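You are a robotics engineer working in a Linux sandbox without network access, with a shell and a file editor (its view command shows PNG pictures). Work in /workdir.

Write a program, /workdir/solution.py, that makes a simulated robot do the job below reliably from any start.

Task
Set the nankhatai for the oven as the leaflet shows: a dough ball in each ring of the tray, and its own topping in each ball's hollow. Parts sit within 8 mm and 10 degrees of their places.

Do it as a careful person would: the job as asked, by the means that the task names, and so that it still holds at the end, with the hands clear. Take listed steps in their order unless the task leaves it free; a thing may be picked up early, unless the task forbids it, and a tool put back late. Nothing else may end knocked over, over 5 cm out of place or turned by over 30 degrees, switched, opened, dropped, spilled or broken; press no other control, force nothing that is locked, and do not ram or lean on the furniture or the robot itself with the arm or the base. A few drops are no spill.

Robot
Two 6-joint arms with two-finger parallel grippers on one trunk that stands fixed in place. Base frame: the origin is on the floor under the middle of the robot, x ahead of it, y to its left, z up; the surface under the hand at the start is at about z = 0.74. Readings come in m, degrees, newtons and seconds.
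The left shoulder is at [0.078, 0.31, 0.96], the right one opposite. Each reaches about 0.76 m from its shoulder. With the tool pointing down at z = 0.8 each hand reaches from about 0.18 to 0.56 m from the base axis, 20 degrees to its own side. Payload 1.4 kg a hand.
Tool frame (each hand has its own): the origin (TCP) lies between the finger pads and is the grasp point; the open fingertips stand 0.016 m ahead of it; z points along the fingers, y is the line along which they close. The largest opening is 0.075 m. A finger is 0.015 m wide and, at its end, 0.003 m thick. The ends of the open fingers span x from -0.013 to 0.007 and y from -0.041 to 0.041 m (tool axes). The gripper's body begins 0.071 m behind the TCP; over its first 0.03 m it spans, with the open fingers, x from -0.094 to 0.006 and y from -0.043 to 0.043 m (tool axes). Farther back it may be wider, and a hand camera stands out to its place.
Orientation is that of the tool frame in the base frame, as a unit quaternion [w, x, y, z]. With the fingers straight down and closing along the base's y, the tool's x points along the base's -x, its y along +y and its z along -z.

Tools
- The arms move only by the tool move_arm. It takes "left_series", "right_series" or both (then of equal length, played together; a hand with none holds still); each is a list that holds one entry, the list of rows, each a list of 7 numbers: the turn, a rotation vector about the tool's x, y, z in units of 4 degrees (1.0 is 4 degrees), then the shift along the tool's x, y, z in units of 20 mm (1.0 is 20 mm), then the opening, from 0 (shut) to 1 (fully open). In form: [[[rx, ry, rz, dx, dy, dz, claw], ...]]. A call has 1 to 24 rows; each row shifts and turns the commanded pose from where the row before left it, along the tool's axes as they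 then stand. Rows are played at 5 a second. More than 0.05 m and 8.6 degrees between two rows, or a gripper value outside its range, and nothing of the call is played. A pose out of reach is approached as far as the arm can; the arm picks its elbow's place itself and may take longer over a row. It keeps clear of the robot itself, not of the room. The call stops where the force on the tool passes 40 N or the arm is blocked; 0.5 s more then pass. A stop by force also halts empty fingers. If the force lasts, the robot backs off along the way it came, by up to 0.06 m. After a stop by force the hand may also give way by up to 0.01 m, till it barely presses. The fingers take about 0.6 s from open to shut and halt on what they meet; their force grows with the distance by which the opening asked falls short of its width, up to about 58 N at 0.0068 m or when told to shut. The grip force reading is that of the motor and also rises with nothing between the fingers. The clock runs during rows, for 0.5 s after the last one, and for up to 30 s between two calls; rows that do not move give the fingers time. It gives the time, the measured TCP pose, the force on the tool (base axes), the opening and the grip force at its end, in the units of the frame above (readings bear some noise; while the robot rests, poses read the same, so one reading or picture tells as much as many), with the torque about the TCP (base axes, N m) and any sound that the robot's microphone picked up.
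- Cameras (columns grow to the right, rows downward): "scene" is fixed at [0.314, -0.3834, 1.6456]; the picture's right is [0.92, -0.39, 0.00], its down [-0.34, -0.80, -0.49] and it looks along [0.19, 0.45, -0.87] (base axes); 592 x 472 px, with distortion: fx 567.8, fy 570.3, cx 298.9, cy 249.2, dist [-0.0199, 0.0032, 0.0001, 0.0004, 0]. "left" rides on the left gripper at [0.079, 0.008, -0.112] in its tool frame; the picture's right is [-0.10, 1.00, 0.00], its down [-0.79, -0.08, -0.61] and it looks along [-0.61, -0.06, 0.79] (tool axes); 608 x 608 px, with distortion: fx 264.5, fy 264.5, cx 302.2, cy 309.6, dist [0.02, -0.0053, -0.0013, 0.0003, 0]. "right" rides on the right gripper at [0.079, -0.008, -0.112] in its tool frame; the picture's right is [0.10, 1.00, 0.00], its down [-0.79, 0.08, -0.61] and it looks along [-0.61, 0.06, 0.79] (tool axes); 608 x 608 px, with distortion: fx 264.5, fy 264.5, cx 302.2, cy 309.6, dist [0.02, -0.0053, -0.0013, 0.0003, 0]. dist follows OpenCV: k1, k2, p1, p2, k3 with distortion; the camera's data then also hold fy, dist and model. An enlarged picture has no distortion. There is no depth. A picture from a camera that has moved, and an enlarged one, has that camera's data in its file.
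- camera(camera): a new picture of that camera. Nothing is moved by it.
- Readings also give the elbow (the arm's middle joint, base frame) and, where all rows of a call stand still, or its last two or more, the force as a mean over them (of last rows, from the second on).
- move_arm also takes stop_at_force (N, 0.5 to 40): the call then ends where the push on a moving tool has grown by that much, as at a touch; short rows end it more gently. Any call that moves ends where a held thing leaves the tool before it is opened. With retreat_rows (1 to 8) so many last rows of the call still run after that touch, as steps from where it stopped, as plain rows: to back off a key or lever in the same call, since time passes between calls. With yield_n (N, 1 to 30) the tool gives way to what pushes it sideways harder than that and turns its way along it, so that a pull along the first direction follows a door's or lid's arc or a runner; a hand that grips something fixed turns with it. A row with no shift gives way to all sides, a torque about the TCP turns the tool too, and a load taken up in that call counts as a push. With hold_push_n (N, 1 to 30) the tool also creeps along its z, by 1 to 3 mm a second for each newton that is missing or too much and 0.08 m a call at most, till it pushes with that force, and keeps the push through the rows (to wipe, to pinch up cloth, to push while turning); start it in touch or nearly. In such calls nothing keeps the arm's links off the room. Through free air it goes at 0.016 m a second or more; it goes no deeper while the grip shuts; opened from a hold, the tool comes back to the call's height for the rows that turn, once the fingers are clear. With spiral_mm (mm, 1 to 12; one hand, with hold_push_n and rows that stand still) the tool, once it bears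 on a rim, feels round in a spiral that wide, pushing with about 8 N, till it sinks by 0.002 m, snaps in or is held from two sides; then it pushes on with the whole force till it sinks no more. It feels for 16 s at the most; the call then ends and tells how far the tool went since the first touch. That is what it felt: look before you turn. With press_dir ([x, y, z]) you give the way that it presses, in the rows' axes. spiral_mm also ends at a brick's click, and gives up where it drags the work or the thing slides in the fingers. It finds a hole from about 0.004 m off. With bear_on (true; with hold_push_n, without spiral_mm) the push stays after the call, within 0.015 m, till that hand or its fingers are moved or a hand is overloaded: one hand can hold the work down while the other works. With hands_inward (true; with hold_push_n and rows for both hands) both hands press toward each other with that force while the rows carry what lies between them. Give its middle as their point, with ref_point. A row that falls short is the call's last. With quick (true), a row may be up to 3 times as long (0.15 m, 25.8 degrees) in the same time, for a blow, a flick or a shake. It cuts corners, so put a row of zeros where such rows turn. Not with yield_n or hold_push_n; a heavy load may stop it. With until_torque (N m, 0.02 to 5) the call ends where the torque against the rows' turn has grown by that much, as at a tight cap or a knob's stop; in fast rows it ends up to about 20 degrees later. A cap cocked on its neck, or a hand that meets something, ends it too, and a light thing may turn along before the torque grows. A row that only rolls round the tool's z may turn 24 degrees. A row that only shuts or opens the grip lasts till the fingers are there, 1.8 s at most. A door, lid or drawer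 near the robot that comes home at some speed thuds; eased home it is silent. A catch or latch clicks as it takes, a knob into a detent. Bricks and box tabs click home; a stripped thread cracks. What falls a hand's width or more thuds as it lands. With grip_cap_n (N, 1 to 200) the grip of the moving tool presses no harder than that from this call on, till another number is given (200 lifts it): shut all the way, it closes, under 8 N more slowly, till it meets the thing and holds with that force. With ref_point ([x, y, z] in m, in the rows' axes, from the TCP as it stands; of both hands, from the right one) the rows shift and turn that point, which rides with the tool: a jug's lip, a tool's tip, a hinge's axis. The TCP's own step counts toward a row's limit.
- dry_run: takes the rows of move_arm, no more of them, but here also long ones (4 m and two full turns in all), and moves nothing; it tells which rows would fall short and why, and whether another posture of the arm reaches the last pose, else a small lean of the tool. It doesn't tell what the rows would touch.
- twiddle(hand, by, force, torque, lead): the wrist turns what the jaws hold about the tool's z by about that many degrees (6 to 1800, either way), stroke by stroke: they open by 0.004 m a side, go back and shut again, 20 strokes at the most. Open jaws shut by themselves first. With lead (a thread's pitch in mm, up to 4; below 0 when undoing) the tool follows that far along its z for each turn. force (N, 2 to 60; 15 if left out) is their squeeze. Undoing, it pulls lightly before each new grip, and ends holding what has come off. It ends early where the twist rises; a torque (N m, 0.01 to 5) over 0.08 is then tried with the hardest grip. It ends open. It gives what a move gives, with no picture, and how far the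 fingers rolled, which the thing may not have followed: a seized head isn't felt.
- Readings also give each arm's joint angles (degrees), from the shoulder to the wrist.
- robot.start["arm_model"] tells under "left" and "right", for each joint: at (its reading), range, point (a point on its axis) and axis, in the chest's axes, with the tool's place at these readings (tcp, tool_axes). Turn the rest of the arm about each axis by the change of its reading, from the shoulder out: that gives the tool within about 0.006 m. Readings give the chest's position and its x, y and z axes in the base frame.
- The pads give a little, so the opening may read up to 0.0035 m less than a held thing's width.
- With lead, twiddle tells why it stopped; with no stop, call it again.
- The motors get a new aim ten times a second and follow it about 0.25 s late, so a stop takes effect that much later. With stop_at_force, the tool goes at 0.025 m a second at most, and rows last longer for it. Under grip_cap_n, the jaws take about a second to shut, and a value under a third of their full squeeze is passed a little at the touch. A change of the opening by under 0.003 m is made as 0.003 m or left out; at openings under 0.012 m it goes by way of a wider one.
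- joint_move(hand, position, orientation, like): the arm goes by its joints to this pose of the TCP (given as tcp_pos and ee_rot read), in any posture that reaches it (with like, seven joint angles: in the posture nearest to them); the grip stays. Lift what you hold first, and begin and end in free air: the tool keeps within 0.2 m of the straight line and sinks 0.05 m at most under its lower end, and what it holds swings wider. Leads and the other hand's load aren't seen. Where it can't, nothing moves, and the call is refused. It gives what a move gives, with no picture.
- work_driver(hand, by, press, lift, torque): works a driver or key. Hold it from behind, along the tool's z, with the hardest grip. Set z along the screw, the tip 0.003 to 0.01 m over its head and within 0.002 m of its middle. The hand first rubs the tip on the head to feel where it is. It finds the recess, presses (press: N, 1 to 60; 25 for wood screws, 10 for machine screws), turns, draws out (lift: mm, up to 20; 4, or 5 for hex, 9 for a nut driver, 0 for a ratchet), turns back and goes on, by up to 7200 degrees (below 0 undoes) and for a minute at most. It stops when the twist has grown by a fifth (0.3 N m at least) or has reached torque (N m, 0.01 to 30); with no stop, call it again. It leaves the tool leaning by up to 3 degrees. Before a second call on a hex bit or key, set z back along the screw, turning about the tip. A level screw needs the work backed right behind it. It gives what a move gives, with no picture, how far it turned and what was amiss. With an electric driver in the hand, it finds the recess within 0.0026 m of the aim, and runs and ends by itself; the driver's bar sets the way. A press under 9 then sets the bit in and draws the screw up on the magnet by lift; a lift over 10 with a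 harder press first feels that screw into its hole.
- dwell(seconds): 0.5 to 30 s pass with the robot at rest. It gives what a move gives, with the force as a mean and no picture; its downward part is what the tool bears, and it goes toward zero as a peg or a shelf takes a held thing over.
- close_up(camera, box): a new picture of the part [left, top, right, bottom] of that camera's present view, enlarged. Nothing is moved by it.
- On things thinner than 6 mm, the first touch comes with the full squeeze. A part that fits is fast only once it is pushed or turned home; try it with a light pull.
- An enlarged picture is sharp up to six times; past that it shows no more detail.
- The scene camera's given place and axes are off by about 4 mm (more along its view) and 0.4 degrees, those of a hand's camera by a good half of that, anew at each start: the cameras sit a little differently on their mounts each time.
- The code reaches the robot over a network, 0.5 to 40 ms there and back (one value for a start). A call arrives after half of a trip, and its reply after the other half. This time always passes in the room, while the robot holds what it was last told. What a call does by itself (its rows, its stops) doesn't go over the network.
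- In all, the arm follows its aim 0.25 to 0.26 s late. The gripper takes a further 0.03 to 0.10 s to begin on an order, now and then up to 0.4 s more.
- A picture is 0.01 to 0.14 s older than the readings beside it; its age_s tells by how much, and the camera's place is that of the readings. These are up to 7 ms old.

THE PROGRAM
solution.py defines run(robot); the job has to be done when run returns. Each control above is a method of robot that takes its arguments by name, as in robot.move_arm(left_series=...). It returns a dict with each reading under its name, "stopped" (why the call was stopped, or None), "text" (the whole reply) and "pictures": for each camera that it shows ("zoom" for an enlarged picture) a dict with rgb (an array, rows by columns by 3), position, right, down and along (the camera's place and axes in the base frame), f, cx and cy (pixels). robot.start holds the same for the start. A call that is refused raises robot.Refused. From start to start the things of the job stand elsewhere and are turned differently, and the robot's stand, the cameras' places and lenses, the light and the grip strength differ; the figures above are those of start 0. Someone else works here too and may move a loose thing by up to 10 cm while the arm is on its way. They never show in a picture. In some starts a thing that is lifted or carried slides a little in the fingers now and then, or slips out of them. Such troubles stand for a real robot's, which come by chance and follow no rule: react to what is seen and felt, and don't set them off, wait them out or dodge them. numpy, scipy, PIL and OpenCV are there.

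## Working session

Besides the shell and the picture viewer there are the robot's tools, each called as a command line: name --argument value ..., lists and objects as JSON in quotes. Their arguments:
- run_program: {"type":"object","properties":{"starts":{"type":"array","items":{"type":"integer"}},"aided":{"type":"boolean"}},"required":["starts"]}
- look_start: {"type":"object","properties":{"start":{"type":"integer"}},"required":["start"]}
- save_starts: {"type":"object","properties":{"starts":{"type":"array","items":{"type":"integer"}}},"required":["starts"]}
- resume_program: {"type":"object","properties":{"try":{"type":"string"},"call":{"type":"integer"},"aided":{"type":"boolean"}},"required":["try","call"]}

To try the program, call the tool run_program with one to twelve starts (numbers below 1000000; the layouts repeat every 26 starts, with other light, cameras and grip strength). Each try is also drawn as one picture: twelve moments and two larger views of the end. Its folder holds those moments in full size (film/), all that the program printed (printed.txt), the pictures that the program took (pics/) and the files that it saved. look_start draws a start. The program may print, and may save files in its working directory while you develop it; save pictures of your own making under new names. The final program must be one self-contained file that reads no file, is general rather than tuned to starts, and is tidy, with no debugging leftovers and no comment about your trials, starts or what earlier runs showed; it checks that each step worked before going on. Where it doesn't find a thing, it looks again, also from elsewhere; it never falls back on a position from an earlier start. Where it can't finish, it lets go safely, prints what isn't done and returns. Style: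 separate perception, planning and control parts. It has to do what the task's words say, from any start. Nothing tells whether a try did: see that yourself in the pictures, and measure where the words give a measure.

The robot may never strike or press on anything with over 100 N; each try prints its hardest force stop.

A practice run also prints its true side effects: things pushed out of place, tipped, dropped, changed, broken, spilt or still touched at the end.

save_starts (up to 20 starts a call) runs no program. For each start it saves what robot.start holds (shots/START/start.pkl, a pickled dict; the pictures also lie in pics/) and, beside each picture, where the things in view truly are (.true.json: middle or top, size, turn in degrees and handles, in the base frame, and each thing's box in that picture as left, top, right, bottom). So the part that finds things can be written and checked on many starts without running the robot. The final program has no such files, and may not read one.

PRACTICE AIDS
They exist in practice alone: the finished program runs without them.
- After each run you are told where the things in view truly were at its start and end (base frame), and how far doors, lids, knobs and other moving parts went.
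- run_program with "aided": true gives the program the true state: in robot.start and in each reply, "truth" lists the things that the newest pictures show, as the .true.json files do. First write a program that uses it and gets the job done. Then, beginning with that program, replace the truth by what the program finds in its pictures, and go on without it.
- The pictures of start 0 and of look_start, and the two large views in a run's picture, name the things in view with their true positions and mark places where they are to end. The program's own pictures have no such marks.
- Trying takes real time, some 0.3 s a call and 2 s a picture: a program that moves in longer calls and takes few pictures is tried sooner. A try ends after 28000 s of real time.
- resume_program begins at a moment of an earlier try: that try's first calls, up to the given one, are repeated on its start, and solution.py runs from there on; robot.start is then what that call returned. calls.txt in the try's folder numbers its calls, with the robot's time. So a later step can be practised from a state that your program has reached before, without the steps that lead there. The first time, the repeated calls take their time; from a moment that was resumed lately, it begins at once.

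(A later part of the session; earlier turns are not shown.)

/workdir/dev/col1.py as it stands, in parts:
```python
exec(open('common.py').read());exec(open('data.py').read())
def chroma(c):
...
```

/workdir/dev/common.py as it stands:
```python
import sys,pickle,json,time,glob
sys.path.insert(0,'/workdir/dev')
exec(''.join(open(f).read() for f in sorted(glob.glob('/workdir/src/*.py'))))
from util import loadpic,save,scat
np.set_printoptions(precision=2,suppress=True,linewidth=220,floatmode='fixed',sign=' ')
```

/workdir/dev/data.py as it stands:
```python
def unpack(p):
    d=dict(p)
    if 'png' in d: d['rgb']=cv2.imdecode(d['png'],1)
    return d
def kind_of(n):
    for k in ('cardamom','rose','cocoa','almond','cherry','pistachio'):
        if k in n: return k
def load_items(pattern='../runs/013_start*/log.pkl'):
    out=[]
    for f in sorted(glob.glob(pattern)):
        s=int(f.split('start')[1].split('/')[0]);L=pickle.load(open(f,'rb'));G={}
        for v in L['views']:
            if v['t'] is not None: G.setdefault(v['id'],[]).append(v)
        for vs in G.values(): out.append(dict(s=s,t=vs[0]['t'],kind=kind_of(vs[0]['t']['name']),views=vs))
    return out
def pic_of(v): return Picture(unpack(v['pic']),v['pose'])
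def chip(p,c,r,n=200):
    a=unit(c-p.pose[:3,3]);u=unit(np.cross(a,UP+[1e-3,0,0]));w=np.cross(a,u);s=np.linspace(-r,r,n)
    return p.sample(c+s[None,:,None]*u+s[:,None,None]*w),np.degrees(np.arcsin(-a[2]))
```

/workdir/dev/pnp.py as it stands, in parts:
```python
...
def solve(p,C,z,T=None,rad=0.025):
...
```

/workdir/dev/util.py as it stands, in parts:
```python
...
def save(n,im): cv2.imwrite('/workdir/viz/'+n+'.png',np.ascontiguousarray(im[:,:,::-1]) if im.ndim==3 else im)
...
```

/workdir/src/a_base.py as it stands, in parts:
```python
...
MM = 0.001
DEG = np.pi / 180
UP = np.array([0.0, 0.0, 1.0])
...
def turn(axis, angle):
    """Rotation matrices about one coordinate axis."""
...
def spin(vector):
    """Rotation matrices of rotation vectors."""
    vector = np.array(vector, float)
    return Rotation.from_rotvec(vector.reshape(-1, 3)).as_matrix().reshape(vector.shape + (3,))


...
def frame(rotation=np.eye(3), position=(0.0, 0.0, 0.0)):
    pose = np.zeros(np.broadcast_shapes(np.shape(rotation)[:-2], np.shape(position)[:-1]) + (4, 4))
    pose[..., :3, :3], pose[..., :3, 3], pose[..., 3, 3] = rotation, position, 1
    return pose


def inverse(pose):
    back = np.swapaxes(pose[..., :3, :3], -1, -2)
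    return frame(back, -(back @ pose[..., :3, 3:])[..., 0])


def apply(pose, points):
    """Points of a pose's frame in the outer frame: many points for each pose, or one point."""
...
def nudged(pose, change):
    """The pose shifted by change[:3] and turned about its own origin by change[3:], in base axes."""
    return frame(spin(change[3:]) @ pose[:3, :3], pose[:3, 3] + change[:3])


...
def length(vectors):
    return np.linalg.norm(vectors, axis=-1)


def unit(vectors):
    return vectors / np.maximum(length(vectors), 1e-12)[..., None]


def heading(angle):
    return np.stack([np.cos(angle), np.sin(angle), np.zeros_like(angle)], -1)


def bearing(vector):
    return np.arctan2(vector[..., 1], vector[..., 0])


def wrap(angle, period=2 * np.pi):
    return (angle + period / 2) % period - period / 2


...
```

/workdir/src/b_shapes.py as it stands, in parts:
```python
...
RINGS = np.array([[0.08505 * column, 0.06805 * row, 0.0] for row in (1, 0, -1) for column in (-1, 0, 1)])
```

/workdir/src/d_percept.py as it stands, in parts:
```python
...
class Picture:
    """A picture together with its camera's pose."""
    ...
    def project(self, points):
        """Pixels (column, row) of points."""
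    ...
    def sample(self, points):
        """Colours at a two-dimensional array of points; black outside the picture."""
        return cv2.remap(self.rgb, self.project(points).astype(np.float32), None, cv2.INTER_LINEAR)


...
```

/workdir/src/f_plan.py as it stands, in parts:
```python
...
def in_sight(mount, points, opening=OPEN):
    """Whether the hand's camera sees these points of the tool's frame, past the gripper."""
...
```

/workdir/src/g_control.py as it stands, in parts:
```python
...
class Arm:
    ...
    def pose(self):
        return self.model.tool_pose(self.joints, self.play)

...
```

View /workdir/viz/a.png

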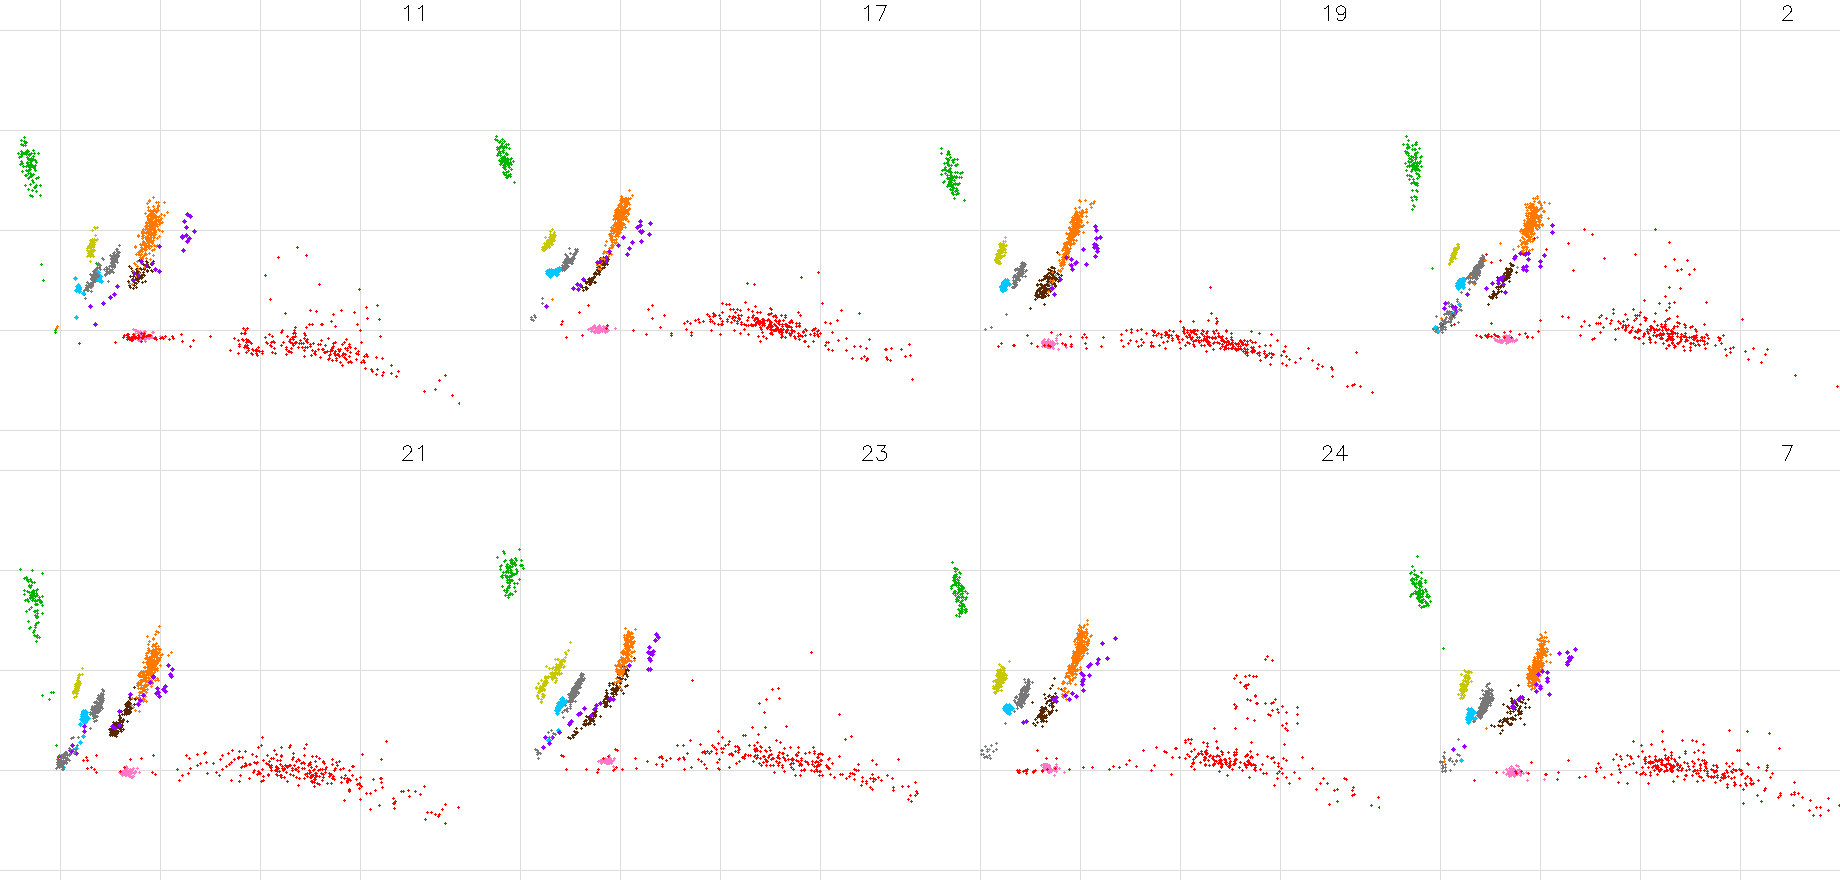

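View /workdir/viz/b.png

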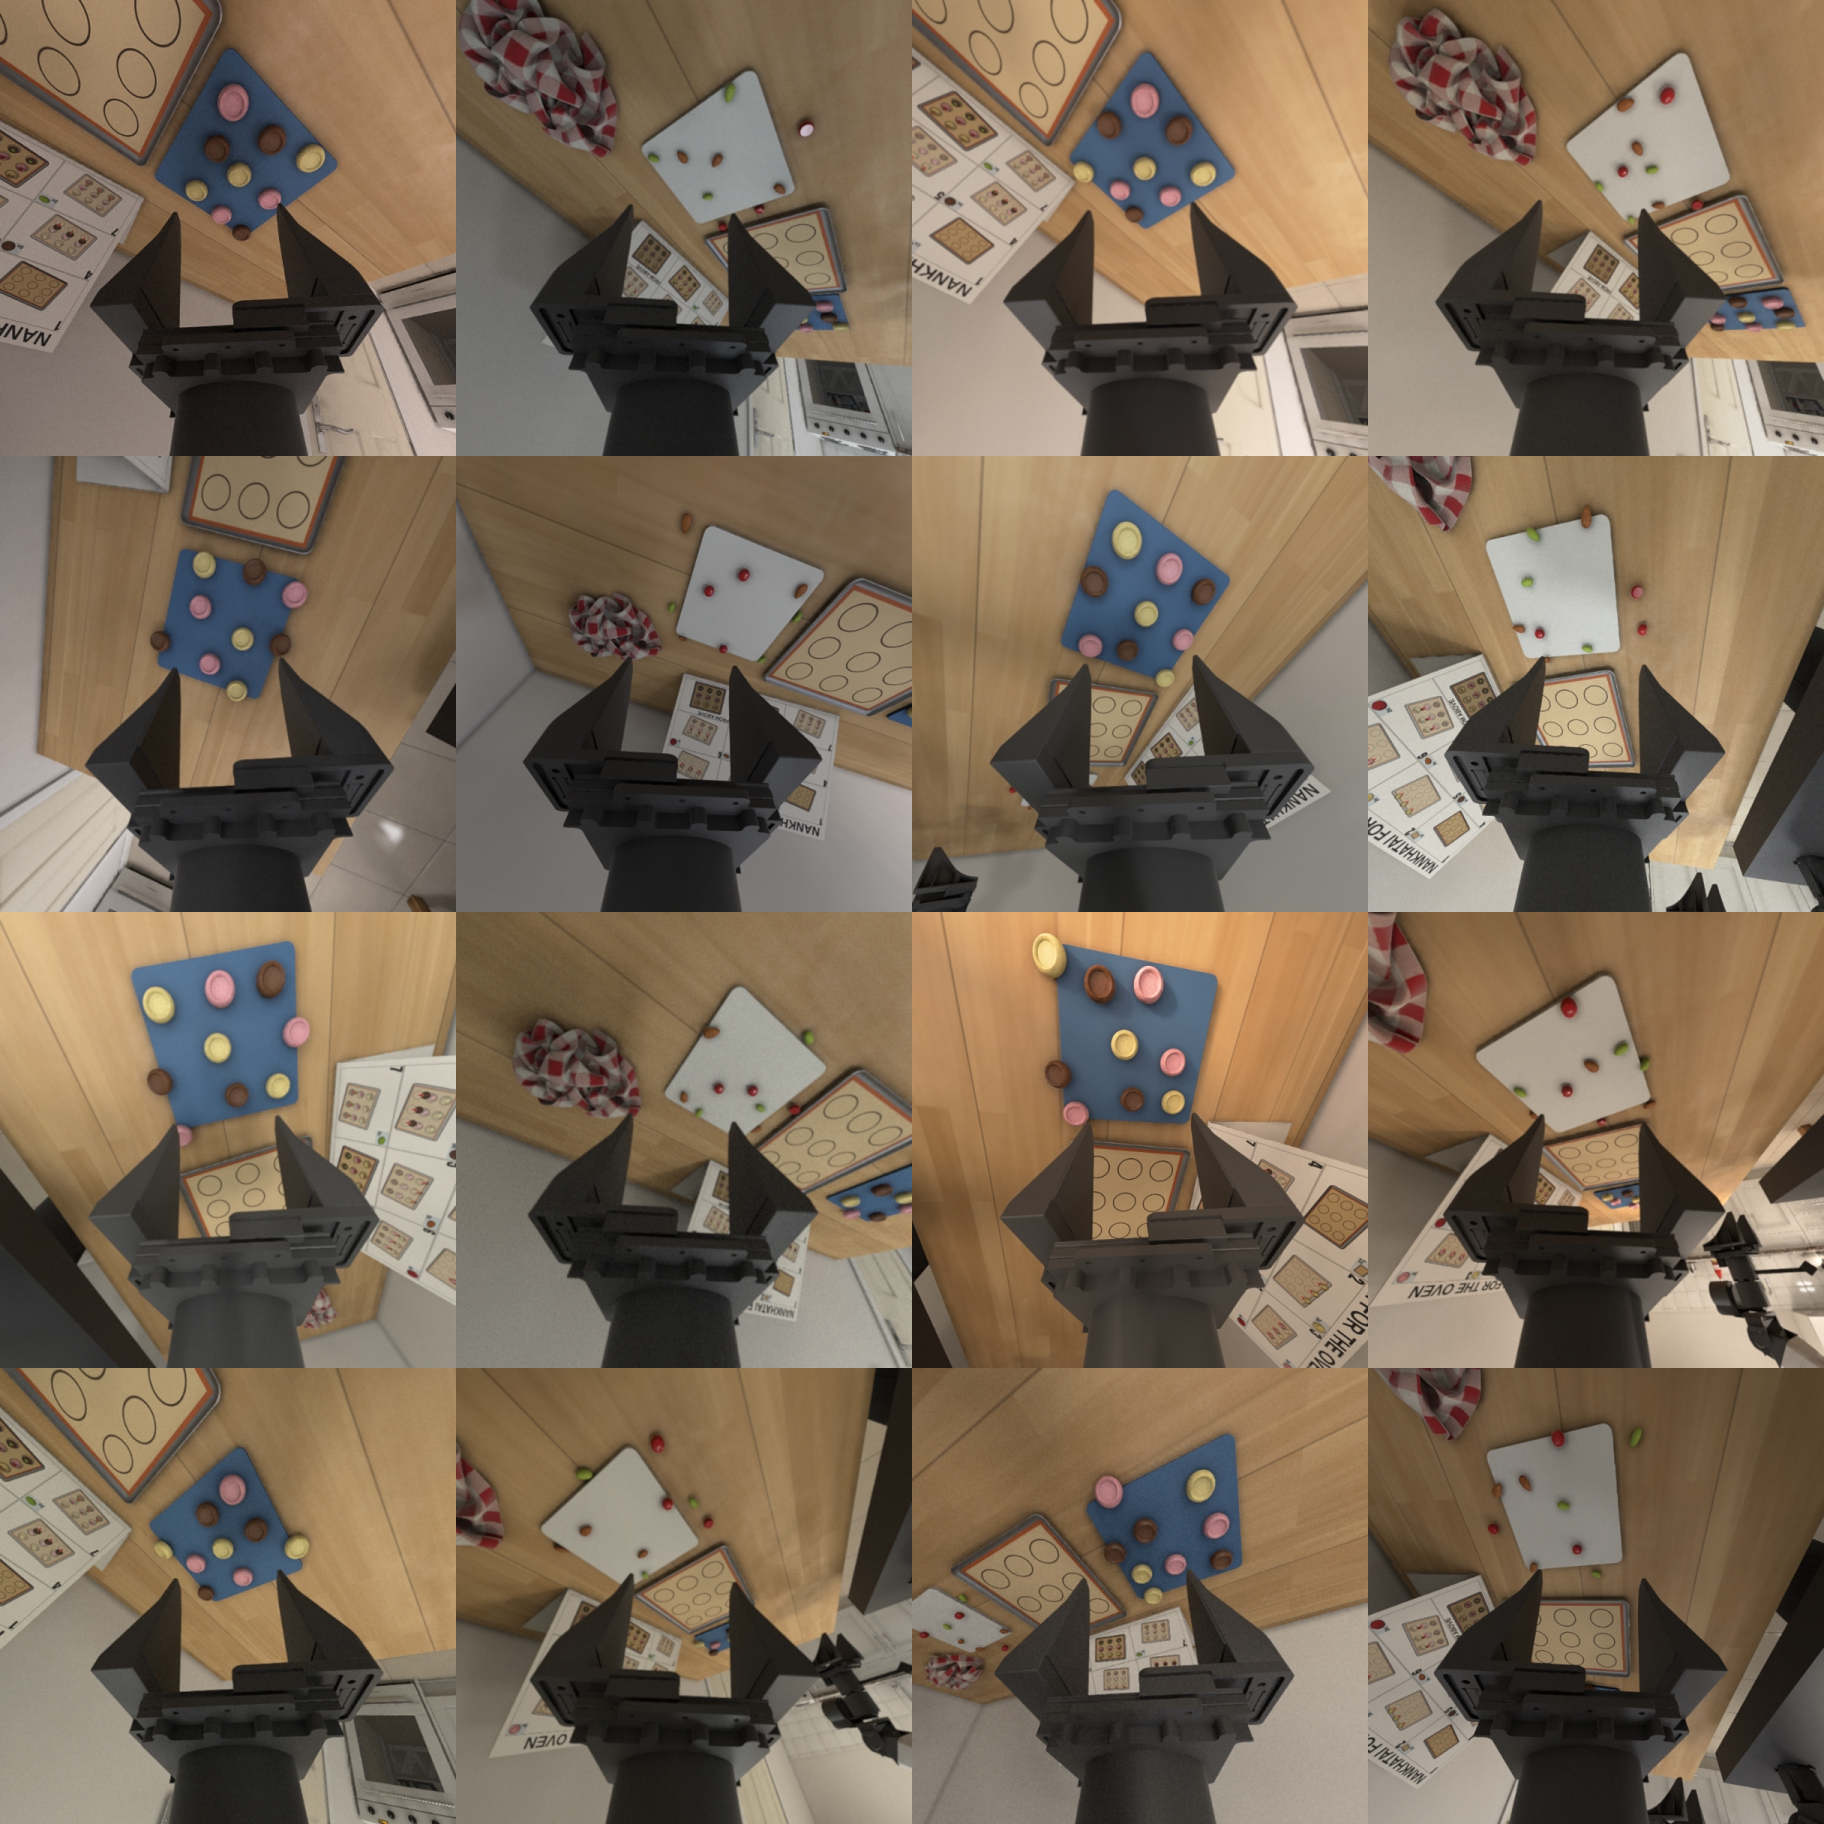

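```bash
cd /workdir/dev && cat > col2.py <<'E'
exec(open('common.py').read());exec(open('data.py').read())
def chroma(c):
    l=np.log(c+4);return np.stack([l[...,0]-l[...,1],l[...,1]-l[...,2]],-1)
R=dict(cardamom=0.016,rose=0.016,cocoa=0.016,almond=0.0045,cherry=0.007,pistachio=0.004)
RO=dict(cardamom=0.024,rose=0.024,cocoa=0.024,almond=0.014,cherry=0.011,pistachio=0.012)
COL=dict(cardamom=(200,200,0),rose=(255,120,200),cocoa=(90,40,0),almond=(255,120,0),cherry=(255,0,0),pistachio=(0,180,0),liner=(0,200,255),bg=(150,150,150))
P={k:[] for k in COL};LIN={}
for f in sorted(glob.glob('../runs/013_start*/log.pkl')):
    s=int(f.split('start')[1].split('/')[0]);L=pickle.load(open(f,'rb'));ref={}
    for h in ('left','right'):
        cs=[]
        for o in L['over']:
            if o['h']!=h: continue
            pts=apply(L['tray'],RINGS);m=L['cal'][h]['mount'];ok=in_sight(m,apply(inverse(o['tool']),pts))
            cs.append(pic_of(o).sample(pts[None])[0][ok])
        c=np.vstack(cs);ref[h]=np.median(chroma(c),0);print(s,h,len(c),ref[h],chroma(c).std(0),np.median(c,0));P['liner'].append(chroma(c)-ref[h]);LIN[s,h]=ref[h]
    for v in L['views']:
        if v['t'] is None: continue
        k=kind_of(v['t']['name']);p=pic_of(v);p.rgb=cv2.GaussianBlur(p.rgb,(0,0),1.5);c0=np.array(v['t']['centre'])
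        c,_=chip(p,c0,R[k]*0.7,6);P[k].append(chroma(c).reshape(-1,2)-ref[v['h']])
        c,_=chip(p,c0,RO[k],12);c=np.vstack([c[0],c[-1],c[:,0],c[:,-1]]);c=c[c.sum(1)>20];P['bg'].append(chroma(c)-ref[v['h']])
pickle.dump(LIN,open('lin.pkl','wb'))
im=np.full((1100,1400,3),255,np.uint8);S=600
def px(u,v): return int(500+u*S),int(600-v*S)
for g in np.arange(-1,1.6,0.1):
    col=(200,200,200) if abs(g*2-round(g*2))<1e-6 else (238,238,238)
    cv2.line(im,px(g,-1),px(g,1.5),col);cv2.line(im,px(-1,g),px(1.6,g),col);cv2.putText(im,f'{g:.1f}',(px(g,0)[0]-10,1090),0,0.4,(0,0,0));cv2.putText(im,f'{g:.1f}',(2,px(0,g)[1]),0,0.4,(0,0,0))
for k in ['bg','cherry','almond','cocoa','rose','cardamom','pistachio','liner']:
    for u,v in np.vstack(P[k]): cv2.circle(im,px(u,v),1,COL[k],-1)
save('a',im)
E
python col2.py
```

```text
11 left 22 [ 0.19  0.27] [ 0.02  0.04] [ 155.70  129.31   99.00]
11 right 17 [ 0.09  0.20] [ 0.02  0.04] [ 135.38  123.16   98.56]
17 left 20 [ 0.18  0.29] [ 0.01  0.01] [ 184.53  152.53  113.23]
17 right 18 [ 0.15  0.28] [ 0.01  0.03] [ 196.43  169.19  126.57]
19 left 16 [ 0.13  0.23] [ 0.01  0.01] [ 144.99  127.52  100.32]
19 right 15 [ 0.11  0.21] [ 0.00  0.01] [ 147.59  131.59  106.00]
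2 left 22 [ 0.11  0.25] [ 0.02  0.05] [ 175.77  155.73  120.81]
2 right 15 [ 0.10  0.22] [ 0.01  0.01] [ 209.14  187.81  147.20]
21 left 20 [ 0.12  0.28] [ 0.01  0.01] [ 183.55  160.70  120.32]
21 right 26 [ 0.12  0.26] [ 0.01  0.02] [ 170.80  151.18  116.14]
23 left 21 [ 0.21  0.34] [ 0.01  0.03] [ 165.00  132.81   95.45]
23 right 18 [ 0.20  0.32] [ 0.01  0.03] [ 179.78  147.86  107.21]
24 left 18 [ 0.14  0.31] [ 0.01  0.01] [ 152.42  132.34   96.41]
24 right 17 [ 0.15  0.30] [ 0.01  0.02] [ 167.34  143.98  104.47]
7 left 23 [ 0.15  0.28] [ 0.02  0.05] [ 152.80  130.58   96.41]
7 right 23 [ 0.15  0.26] [ 0.00  0.01] [ 148.57  127.60   96.49]
```

View /workdir/viz/a.png

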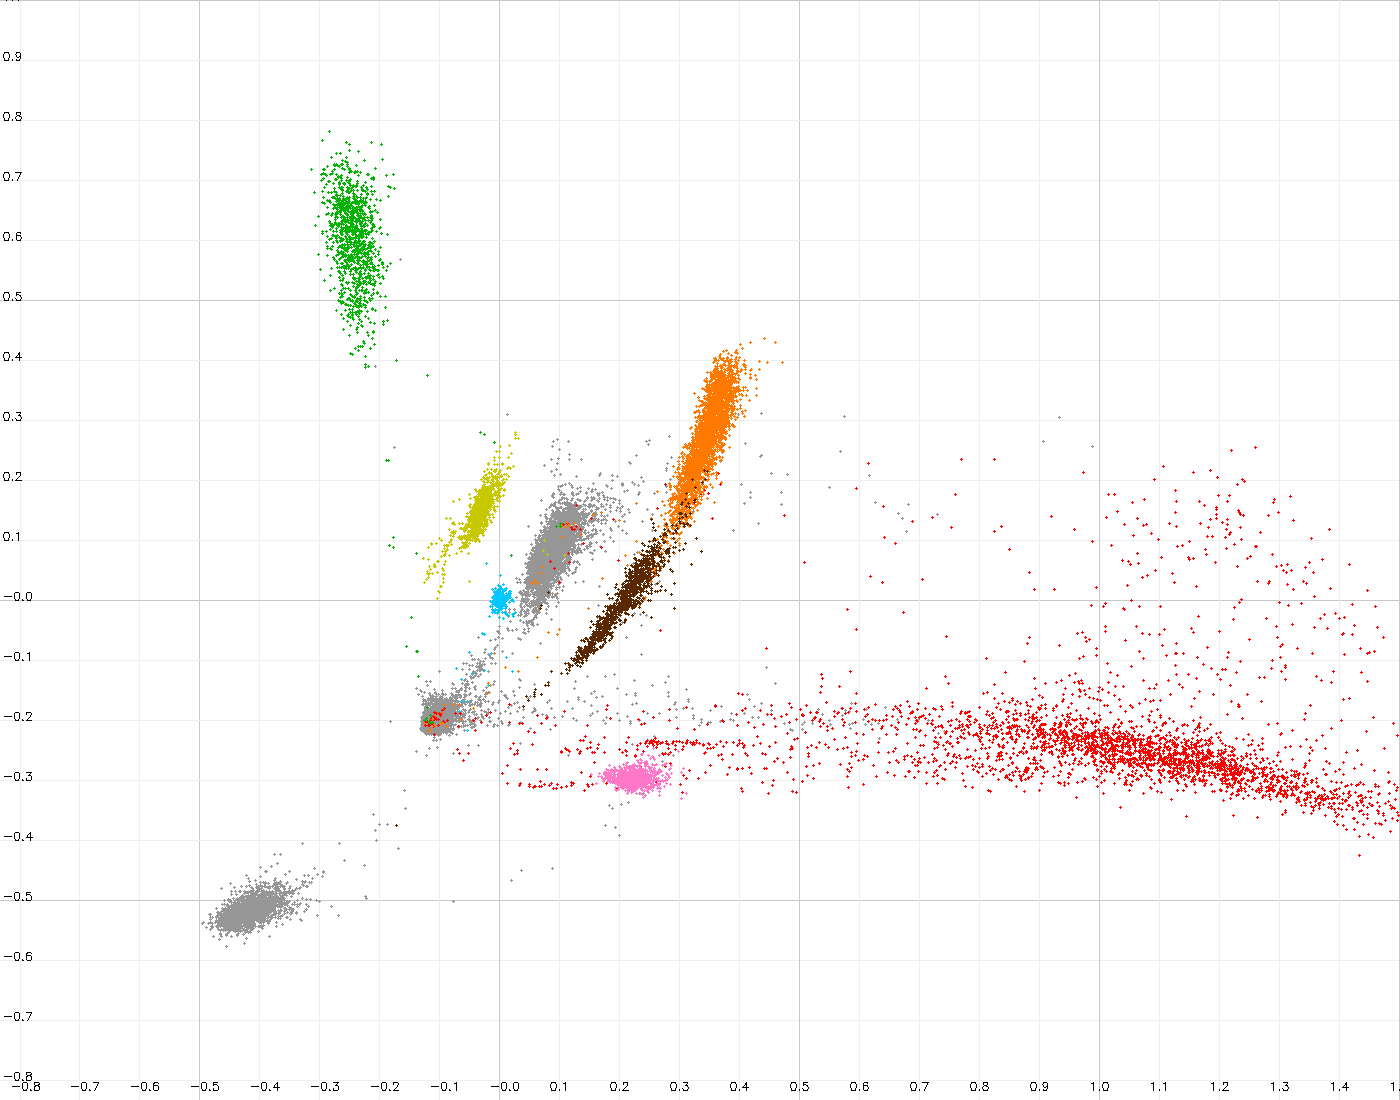

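```bash
cd /workdir/dev && cat > outl.py <<'E'
TINTS = {"liner": [(-0.01, -0.02), (0.03, 0.04)], "wood": [(0.04, -0.02), (0.15, 0.18)],
         "grey": [(-0.14, -0.27), (-0.04, -0.11)], "blue": [(-0.47, -0.55), (-0.32, -0.47)],
         "cardamom": [(-0.10, 0.05), (0.03, 0.30)], "rose": [(0.17, -0.30), (0.36, -0.29)],
         "cocoa": [(0.13, -0.11), (0.30, 0.12)], "almond": [(0.29, 0.12), (0.39, 0.40)],
         "cherry": [(0.60, -0.20), (1.60, -0.33)], "pistachio": [(-0.17, 0.36), (-0.27, 0.75)]}
ALIKE={"almond":("cocoa",),"cocoa":("almond",)}
def chroma(colours):
    return -np.diff(np.log(colours + 4), axis=-1)
def tint_distance(tints,name):
    start,end=np.array(TINTS[name],np.float32)
    share=np.clip((tints-start)@(end-start)/((end-start)**2).sum(),0,1)
    return length(tints-start-share[...,None]*(end-start))
def likeness(tints,name):
    own=tint_distance(tints,name)
    rival=np.min([tint_distance(tints,o) for o in TINTS if o!=name and o not in ALIKE.get(name,())],0)
    return np.clip(0.5+(rival-own)/(rival+own+0.02),0,1)
RAD=dict(cardamom=(0.0085,0.0205),rose=(0.0085,0.0205),cocoa=(0.0085,0.0205),almond=(0.0045,0.0125),cherry=(0.007,0.0095),pistachio=(0.0045,0.0105))
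def facing(eye,centre):
    a=unit(centre-eye);u=unit(np.cross(a,UP+[1e-3,0,0]));return frame(np.column_stack([u,np.cross(a,u),a]),centre)
def trace(p,kind,centre,ref):
    least,most=RAD[kind];eye=p.pose[:3,3]
    s=np.linspace(-1,1,61)*(most+0.006);sq=np.dstack([*np.meshgrid(s,s),np.zeros((61,61))]);pl=facing(eye,centre)
    px=length(p.project(apply(pl,np.array([MM,0,0])))-p.project(centre))
    soft=Picture.__new__(Picture);soft.__dict__=dict(p.__dict__);soft.rgb=cv2.GaussianBlur(p.rgb,(0,0),max(0.12*px,0.6))
    lk=likeness(chroma(soft.sample(apply(pl,sq)))-ref,kind)>0.5
    mid=np.zeros(3)
    for _ in range(6):
        near=lk&(length(sq-mid)<most+0.001)
        if near.sum()<20: return None
        mid=sq[near].mean(0)
    pl=facing(eye,apply(pl,mid));step=0.08*MM
    radii=np.arange(0.5*least,most+0.004,step);sp=heading(np.linspace(0,2*np.pi,90,endpoint=False))
    pts=apply(pl,sp[:,None]*radii[:,None]);lk=likeness(chroma(soft.sample(pts))-ref,kind)
    col=np.sqrt(p.sample(pts)+4)
    grad=length(np.gradient(cv2.GaussianBlur(col,(0,1),1.2),axis=1))
    grad=grad/(grad+0.1)
    w=int(1.2*MM/step);cs=np.cumsum(np.pad(lk,((0,0),(w,w)),mode='edge'),1)
    inner=(cs[:,w:-w]-cs[:,:-2*w])/w;outer=(cs[:,2*w:]-cs[:,w:-w])/w
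    score=inner-outer+0.8*grad
    n=len(radii);jump=np.abs(np.arange(n)[:,None]-np.arange(n))*step/(radii*2*np.pi/90);cost=0.12*jump**2
    tot=np.zeros(n);back=[]
    for k in range(-15,105):
        o=tot[:,None]-cost;b=o.argmax(0);back.append(b);tot=o[b,np.arange(n)]+score[k%90]
    i=tot.argmax();path=[]
    for b in back[::-1]: path.append(i);i=b[i]
    path=np.array(path[::-1][15:105]);k=np.arange(90)
    good=(inner-outer)[k,path]>0.3
    return dict(plane=pl,eye=eye,pts=sp[:,:2]*radii[path][:,None],good=good,px=px)
E
cat > t_outl.py <<'E'
exec(open('common.py').read());exec(open('data.py').read());exec(open('outl.py').read())
LIN=pickle.load(open('lin.pkl','rb'));I=load_items();rng=np.random.default_rng(int(sys.argv[2]) if len(sys.argv)>2 else 0)
kinds=sys.argv[1].split(',');V=[(i,v) for i in I if i['kind'] in kinds for v in i['views']]
V.sort(key=lambda a:(a[0]['t']['centre'][2]>0.7505 and a[0]['t']['tilt']==0)+rng.uniform(0,1.3));ims=[];t0=time.time()
for i,v in V[:35]:
    p=pic_of(v);o=trace(p,i['kind'],np.array(i['t']['centre']),LIN[i['s'],v['h']]);r=RAD[i['kind']][1]*1.2
    s=np.linspace(-r,r,260);im=np.clip(1.4*p.sample(apply(o['plane'],np.dstack([*np.meshgrid(s,s),np.zeros((260,260))]))),0,255).astype(np.uint8)
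    for q,g in zip(o['pts'],o['good']): cv2.circle(im,tuple(np.rint(((q+r)/(2*r)*259)*16).astype(int)),12,(0,255,255) if g else (0,0,255),-1,shift=4)
    ims.append(im)
print((time.time()-t0)/35)
save('a',np.vstack([np.hstack(ims[k:k+7]) for k in range(0,35,7)]))
E
python t_outl.py cherry,almond,pistachio
```

```text
0.043067128317696705
```

View /workdir/viz/a.png

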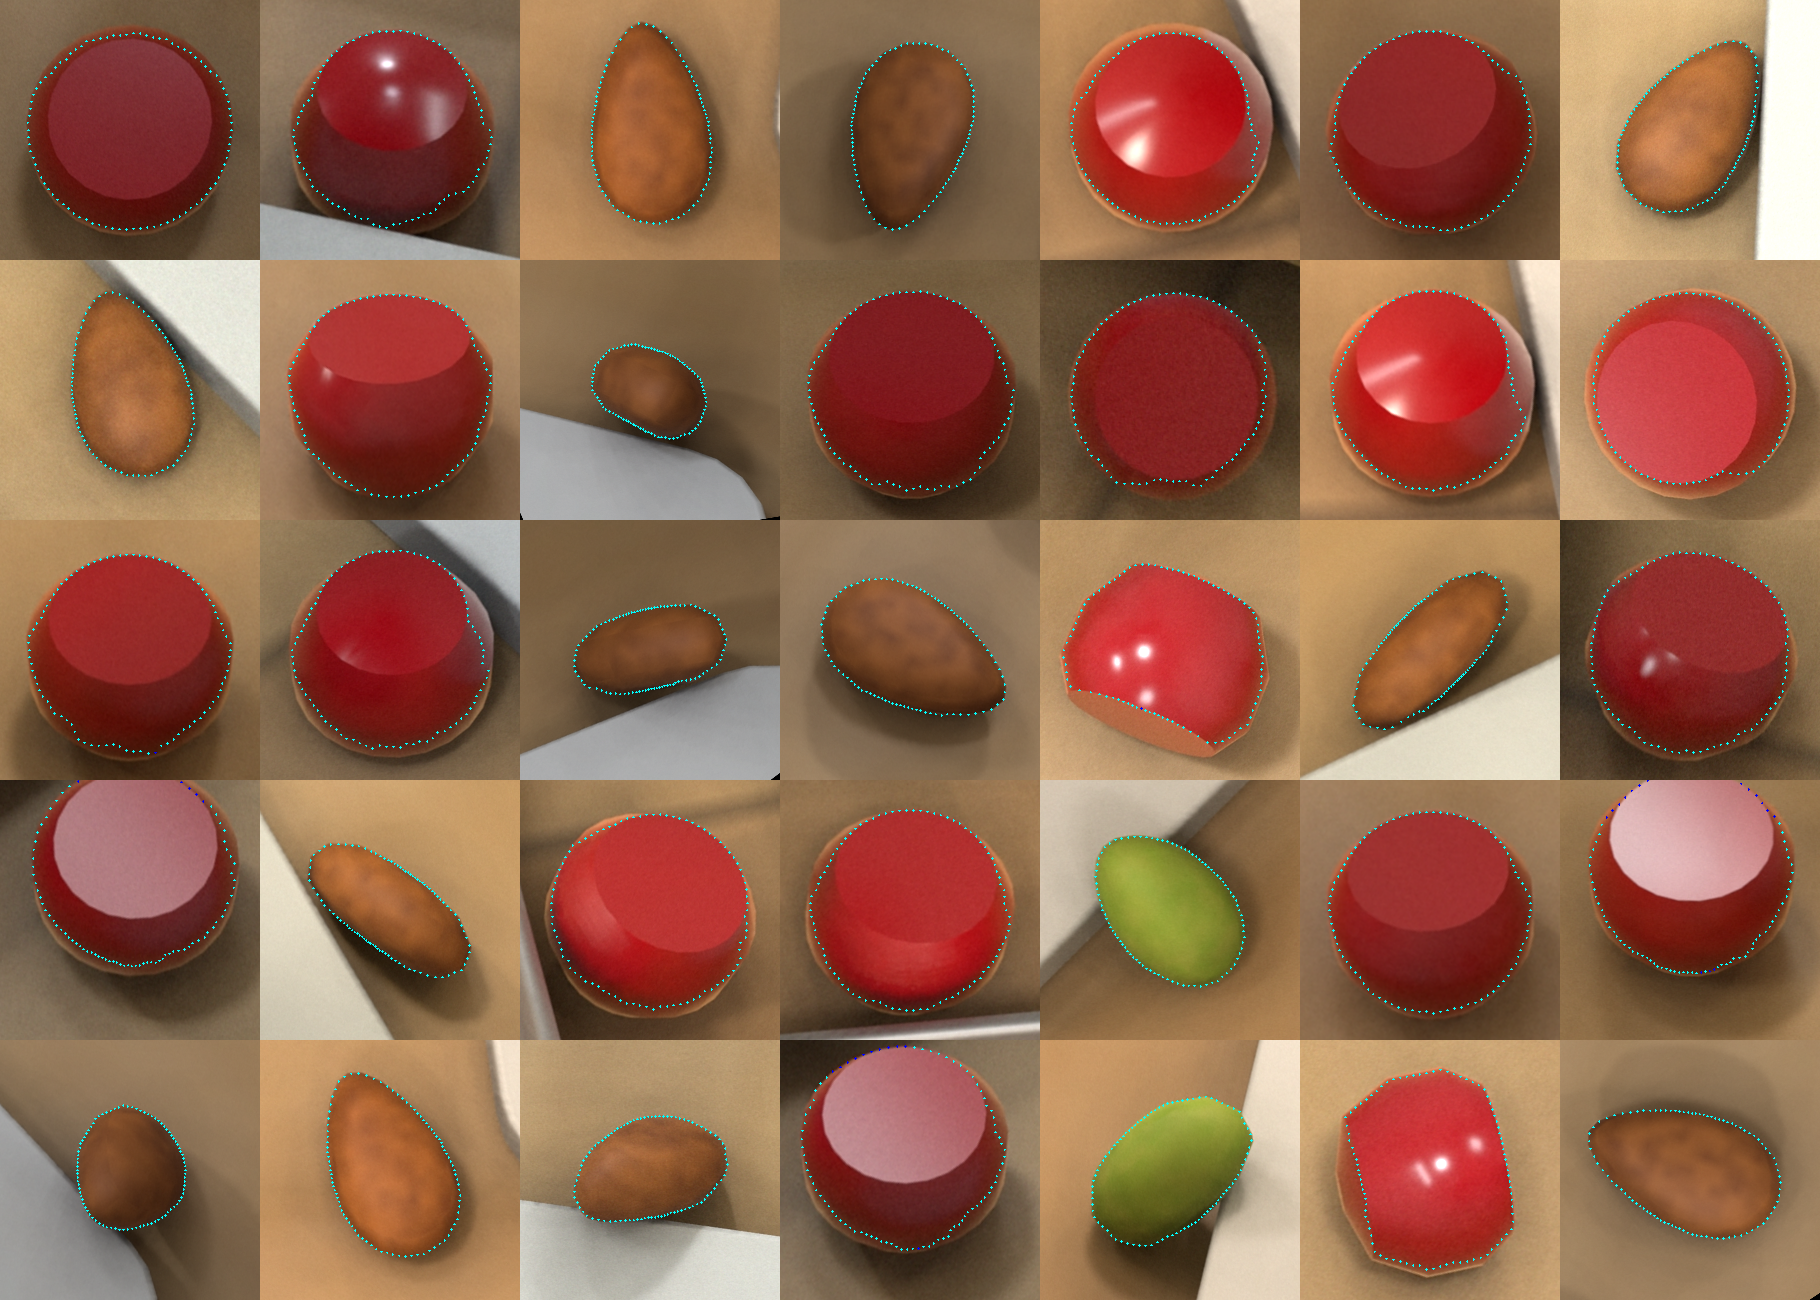

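```bash
cd /workdir/dev && cat > tr_all.py <<'E'
exec(open('common.py').read());exec(open('data.py').read());exec(open('outl.py').read())
LIN=pickle.load(open('lin.pkl','rb'));I=load_items()
for i in I:
    i['o']=[trace(pic_of(v),i['kind'],np.array(i['t']['centre']),LIN[i['s'],v['h']]) for v in i['views']];del i['views']
pickle.dump(I,open('traced.pkl','wb'))
E
python tr_all.py
cat > fitshape.py <<'E'
exec(open('common.py').read())
I=pickle.load(open('traced.pkl','rb'))
DIRS=heading(np.linspace(0,2*np.pi,240,endpoint=False))[:,:2]
def resid(Vw,o):
    pl=o['plane'];loc=(Vw-pl[:3,3])@pl[:3,:3];D=length(o['eye']-pl[:3,3]);xy=loc[:,:2]*(D/(D+loc[:,2:]))
    h=(xy@DIRS.T).max(0);S=o['pts']@DIRS.T-h;k=S.argmax(1);return S.max(1),DIRS[k],k,xy,loc
def fitpose(V,os_,T,it=12,free=True):
    sh=np.zeros((len(os_),2))
    for _ in range(it):
        A=np.zeros((6+2*len(os_),)*2);b=np.zeros(len(A));Vw=apply(T,V);cost=0
        for j,o in enumerate(os_):
            pl=o['plane'];r,n,k,xy,loc=resid(Vw+pl[:3,:2]@sh[j],o);D=length(o['eye']-pl[:3,3]);z=loc[(xy@n.T).argmax(0),2]
            P=apply(pl,np.column_stack([o['pts'],z]));N=np.column_stack([n,-(n*o['pts']).sum(1)/D])@pl[:3,:3].T
            J=np.zeros((len(r),len(A)));J[:,:3]=N;J[:,3:6]=np.cross(P-T[:3,3],N);J[:,6+2*j:8+2*j]=n
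            w=o['good']/(1+(r/0.0002)**2)/0.0002**2;A+=J.T@(J*w[:,None]);b+=J.T@(w*r);cost+=(o['good']*np.log1p((r/0.0002)**2)).sum()
        d=np.r_[[1/0.02**2]*3,[1/0.3**2 if free else 1e8]*3,[1/0.0007**2]*(2*len(os_))];b[6:]-=d[6:]*sh.ravel()
        x=np.linalg.solve(A+np.diag(d),b);T=nudged(T,x[:6]);sh+=x[6:].reshape(-1,2)
    return T,sh,cost/sum(o['good'].sum() for o in os_)
def nut(p,n=20):
    a,b,e=p[:3];th=np.arange(n)*2*np.pi/n;x=a*np.cos(th);y=b*np.sin(th)*(1-e*np.cos(th));r=p[4:].reshape(-1,2)
    return MM*np.vstack([np.column_stack([s*x+p[3]*(1-s),s*y,np.full(n,z)]) for s,z in r])
def lathe(p,n=32):
    sp=heading(np.arange(n)*2*np.pi/n);return MM*np.vstack([sp*r+[0,0,z] for r,z in p.reshape(-1,2)])
def fit_kind(items,make,p0,rounds=5,prior=1.0):
    p=p0.copy();st={}
    for rd in range(rounds):
        V=make(p)
        for n,i in enumerate(items):
            t=i['t'];c=np.array(t['centre']);os_=[o for o in i['o'] if o is not None];i['os']=os_
            if t['tilt'] in (0,180): st[n]=fitpose(V,os_,st[n][0] if n in st else frame(turn(2,t['yaw']*DEG)@turn(0,t['tilt']*DEG),c),6,free=False)
            elif rd<2:
                C=[]
                for az in np.arange(0,360,20):
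                    ax=spin(heading(az*DEG)*t['tilt']*DEG);ys=np.arange(0,360,2)*DEG;Rs=ax@turn(2,ys);Rr=Rs[abs(wrap(bearing(Rs[:,:,0])-t['yaw']*DEG)).argmin()]
                    C.append(fitpose(V,os_,frame(Rr,c),3,free=False))
                st[n]=fitpose(V,os_,min(C,key=lambda a:a[2])[0],8)
            else: st[n]=fitpose(V,os_,st[n][0],6)
        def f(q):
            V=make(q);out=[(q-p0)/prior*0.0002]
            for n,i in enumerate(items):
                T,sh,_=st[n];Vw=apply(T,V)
                for j,o in enumerate(i['os']):
                    r,N=resid(Vw+o['plane'][:3,:2]@sh[j],o)[:2];r=r-N@np.linalg.lstsq(N,np.clip(r,-5e-4,5e-4),rcond=None)[0];out.append(r*o['good']*(2 if i['t']['tilt']%180 else 1))
            return np.concatenate(out)*1000
        r=least_squares(f,p,loss='cauchy',f_scale=0.15,diff_step=None,x_scale=1,max_nfev=6,jac=lambda q:np.array([(f(q+0.02*e)-f(q-0.02*e))/0.04 for e in np.eye(len(q))]).T);p=r.x
        print(rd,'med',np.median(abs(r.fun)).round(3),'cost %.1f'%r.cost,p,flush=True)
    for n,i in enumerate(items):
        T,sh,c=st[n];print(i['s'],i['t']['tilt'],'tilt %.0f'%np.degrees(np.arccos(np.clip(T[2,2],-1,1))),'dy %.0f'%np.degrees(wrap(bearing(T[:3,0])-i['t']['yaw']*DEG)),(T[:3,3]-i['t']['centre'])*1000,'c %.2f'%c,'sh %.2f'%(abs(sh).max()*1000))
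    return p
if __name__=='__main__':
    k=sys.argv[1];n=int(sys.argv[2])
    if k=='almond': items=[i for i in I if i['kind']==k];items=[i for j,i in enumerate(items) if i['t']['tilt'] or j%2];fit_kind(items,lambda p:nut(p,n),np.array([12,6.8,0.25,0, .55,-4.3,.88,-2.8,1,-.5,.9,2,.65,3.6,.3,4.3]))
    if k=='pistachio': fit_kind([i for i in I if i['kind']==k],lambda p:nut(p,n),np.array([10,5.5,0.1,0, .55,-4.8,.88,-3,1,-.5,.9,2.2,.65,4,.3,4.8]))
    if k=='ball': items=[i for i in I if i['kind'] in('rose','cocoa','cardamom')];items=[i for j,i in enumerate(items) if i['t']['tilt'] or j%3==0];fit_kind(items,lambda p:lathe(p,n),np.array([16,-8.5,19,-6,20.3,-2.5,20.3,1,18.5,5.5,15.5,8.5]))
E
export OMP_NUM_THREADS=1 OPENBLAS_NUM_THREADS=1; (time python fitshape.py almond 20) > /tmp/a.txt 2>&1 & (time python fitshape.py pistachio 20) > /tmp/p.txt 2>&1; wait; cat /tmp/a.txt /tmp/p.txt
```

```text
0 med 0.042 cost 11.4 [12.25  7.03  0.28  0.12  0.52 -4.40  0.84 -3.06  0.96 -0.94  0.90  1.59  0.64  3.53  0.25  4.32]
1 med 0.039 cost 9.6 [12.23  7.02  0.28  0.11  0.52 -4.49  0.84 -3.17  0.96 -1.00  0.90  1.55  0.63  3.53  0.24  4.30]
2 med 0.038 cost 9.1 [12.25  7.03  0.28  0.06  0.52 -4.52  0.83 -3.22  0.96 -1.00  0.90  1.57  0.63  3.55  0.23  4.31]
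3 med 0.037 cost 8.9 [12.20  7.00  0.28  0.03  0.52 -4.56  0.83 -3.25  0.96 -1.01  0.90  1.56  0.63  3.54  0.22  4.30]
4 med 0.037 cost 8.8 [12.15  6.97  0.28  0.00  0.52 -4.60  0.83 -3.28  0.97 -1.03  0.90  1.54  0.63  3.52  0.22  4.29]
11 0 tilt 0 dy 0 [-1.68  0.05 -2.66] c 0.06 sh 1.02
17 0 tilt 0 dy -0 [ 0.58 -1.21 -2.83] c 0.07 sh 1.03
17 0 tilt 0 dy 0 [ 0.46  0.20 -2.96] c 0.06 sh 0.93
19 180 tilt 180 dy -0 [ 0.10  0.04 -1.06] c 0.04 sh 0.54
19 56 tilt 55 dy -0 [ 0.61 -0.20 -0.68] c 0.08 sh 0.77
2 45 tilt 44 dy -0 [-1.28 -0.67 -2.03] c 0.10 sh 0.27
2 0 tilt 0 dy -0 [-1.39 -0.32 -2.30] c 0.07 sh 0.61
21 0 tilt 0 dy 0 [-0.30 -1.06 -2.91] c 0.12 sh 1.05
23 0 tilt 0 dy -0 [-0.86 -0.27 -2.76] c 0.05 sh 0.93
23 180 tilt 180 dy -0 [-0.35 -0.02 -1.44] c 0.09 sh 0.47
24 72 tilt 69 dy -0 [ 0.45  0.66 -1.89] c 0.06 sh 0.82
24 0 tilt 0 dy -0 [ 1.86  1.20 -3.09] c 0.05 sh 1.20
7 0 tilt 0 dy 0 [ 2.81 -0.05 -1.85] c 0.03 sh 1.34

real	0m4.765s
user	0m4.721s
sys	0m0.028s
0 med 0.057 cost 13.7 [10.11  5.73  0.10 -0.10  0.55 -4.93  0.84 -3.37  0.97 -0.75  0.91  1.92  0.65  3.90  0.48  4.42]
1 med 0.041 cost 5.6 [10.12  5.74  0.10 -0.00  0.54 -5.06  0.85 -3.56  0.98 -0.98  0.91  1.76  0.64  3.87  0.27  4.65]
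2 med 0.038 cost 4.5 [10.13  5.76  0.10 -0.01  0.54 -5.05  0.85 -3.59  0.98 -0.98  0.91  1.77  0.64  3.90  0.25  4.69]
3 med 0.037 cost 4.4 [10.12  5.76  0.10 -0.01  0.54 -5.06  0.85 -3.59  0.98 -0.99  0.91  1.78  0.64  3.91  0.25  4.70]
4 med 0.037 cost 4.3 [10.19  5.79  0.10 -0.01  0.54 -5.07  0.85 -3.60  0.98 -0.98  0.91  1.78  0.64  3.92  0.25  4.72]
11 0 tilt 0 dy 0 [-3.59 -0.88  0.44] c 0.05 sh 1.58
17 0 tilt 0 dy -0 [-1.18  0.08  0.13] c 0.04 sh 1.43
19 98 tilt 97 dy 0 [ 0.82 -0.34  2.50] c 0.04 sh 1.56
2 0 tilt 0 dy -0 [-1.96 -0.39 -0.41] c 0.10 sh 1.98
21 0 tilt 0 dy -0 [-2.74 -0.31 -0.68] c 0.08 sh 1.29
23 52 tilt 52 dy 1 [-2.44 -0.61  1.46] c 0.05 sh 1.88
24 0 tilt 0 dy 0 [-0.11  0.36 -0.35] c 0.07 sh 1.12
7 76 tilt 76 dy 0 [ 0.03 -1.40  0.78] c 0.03 sh 1.32

real	0m4.921s
user	0m4.810s
sys	0m0.048s
```

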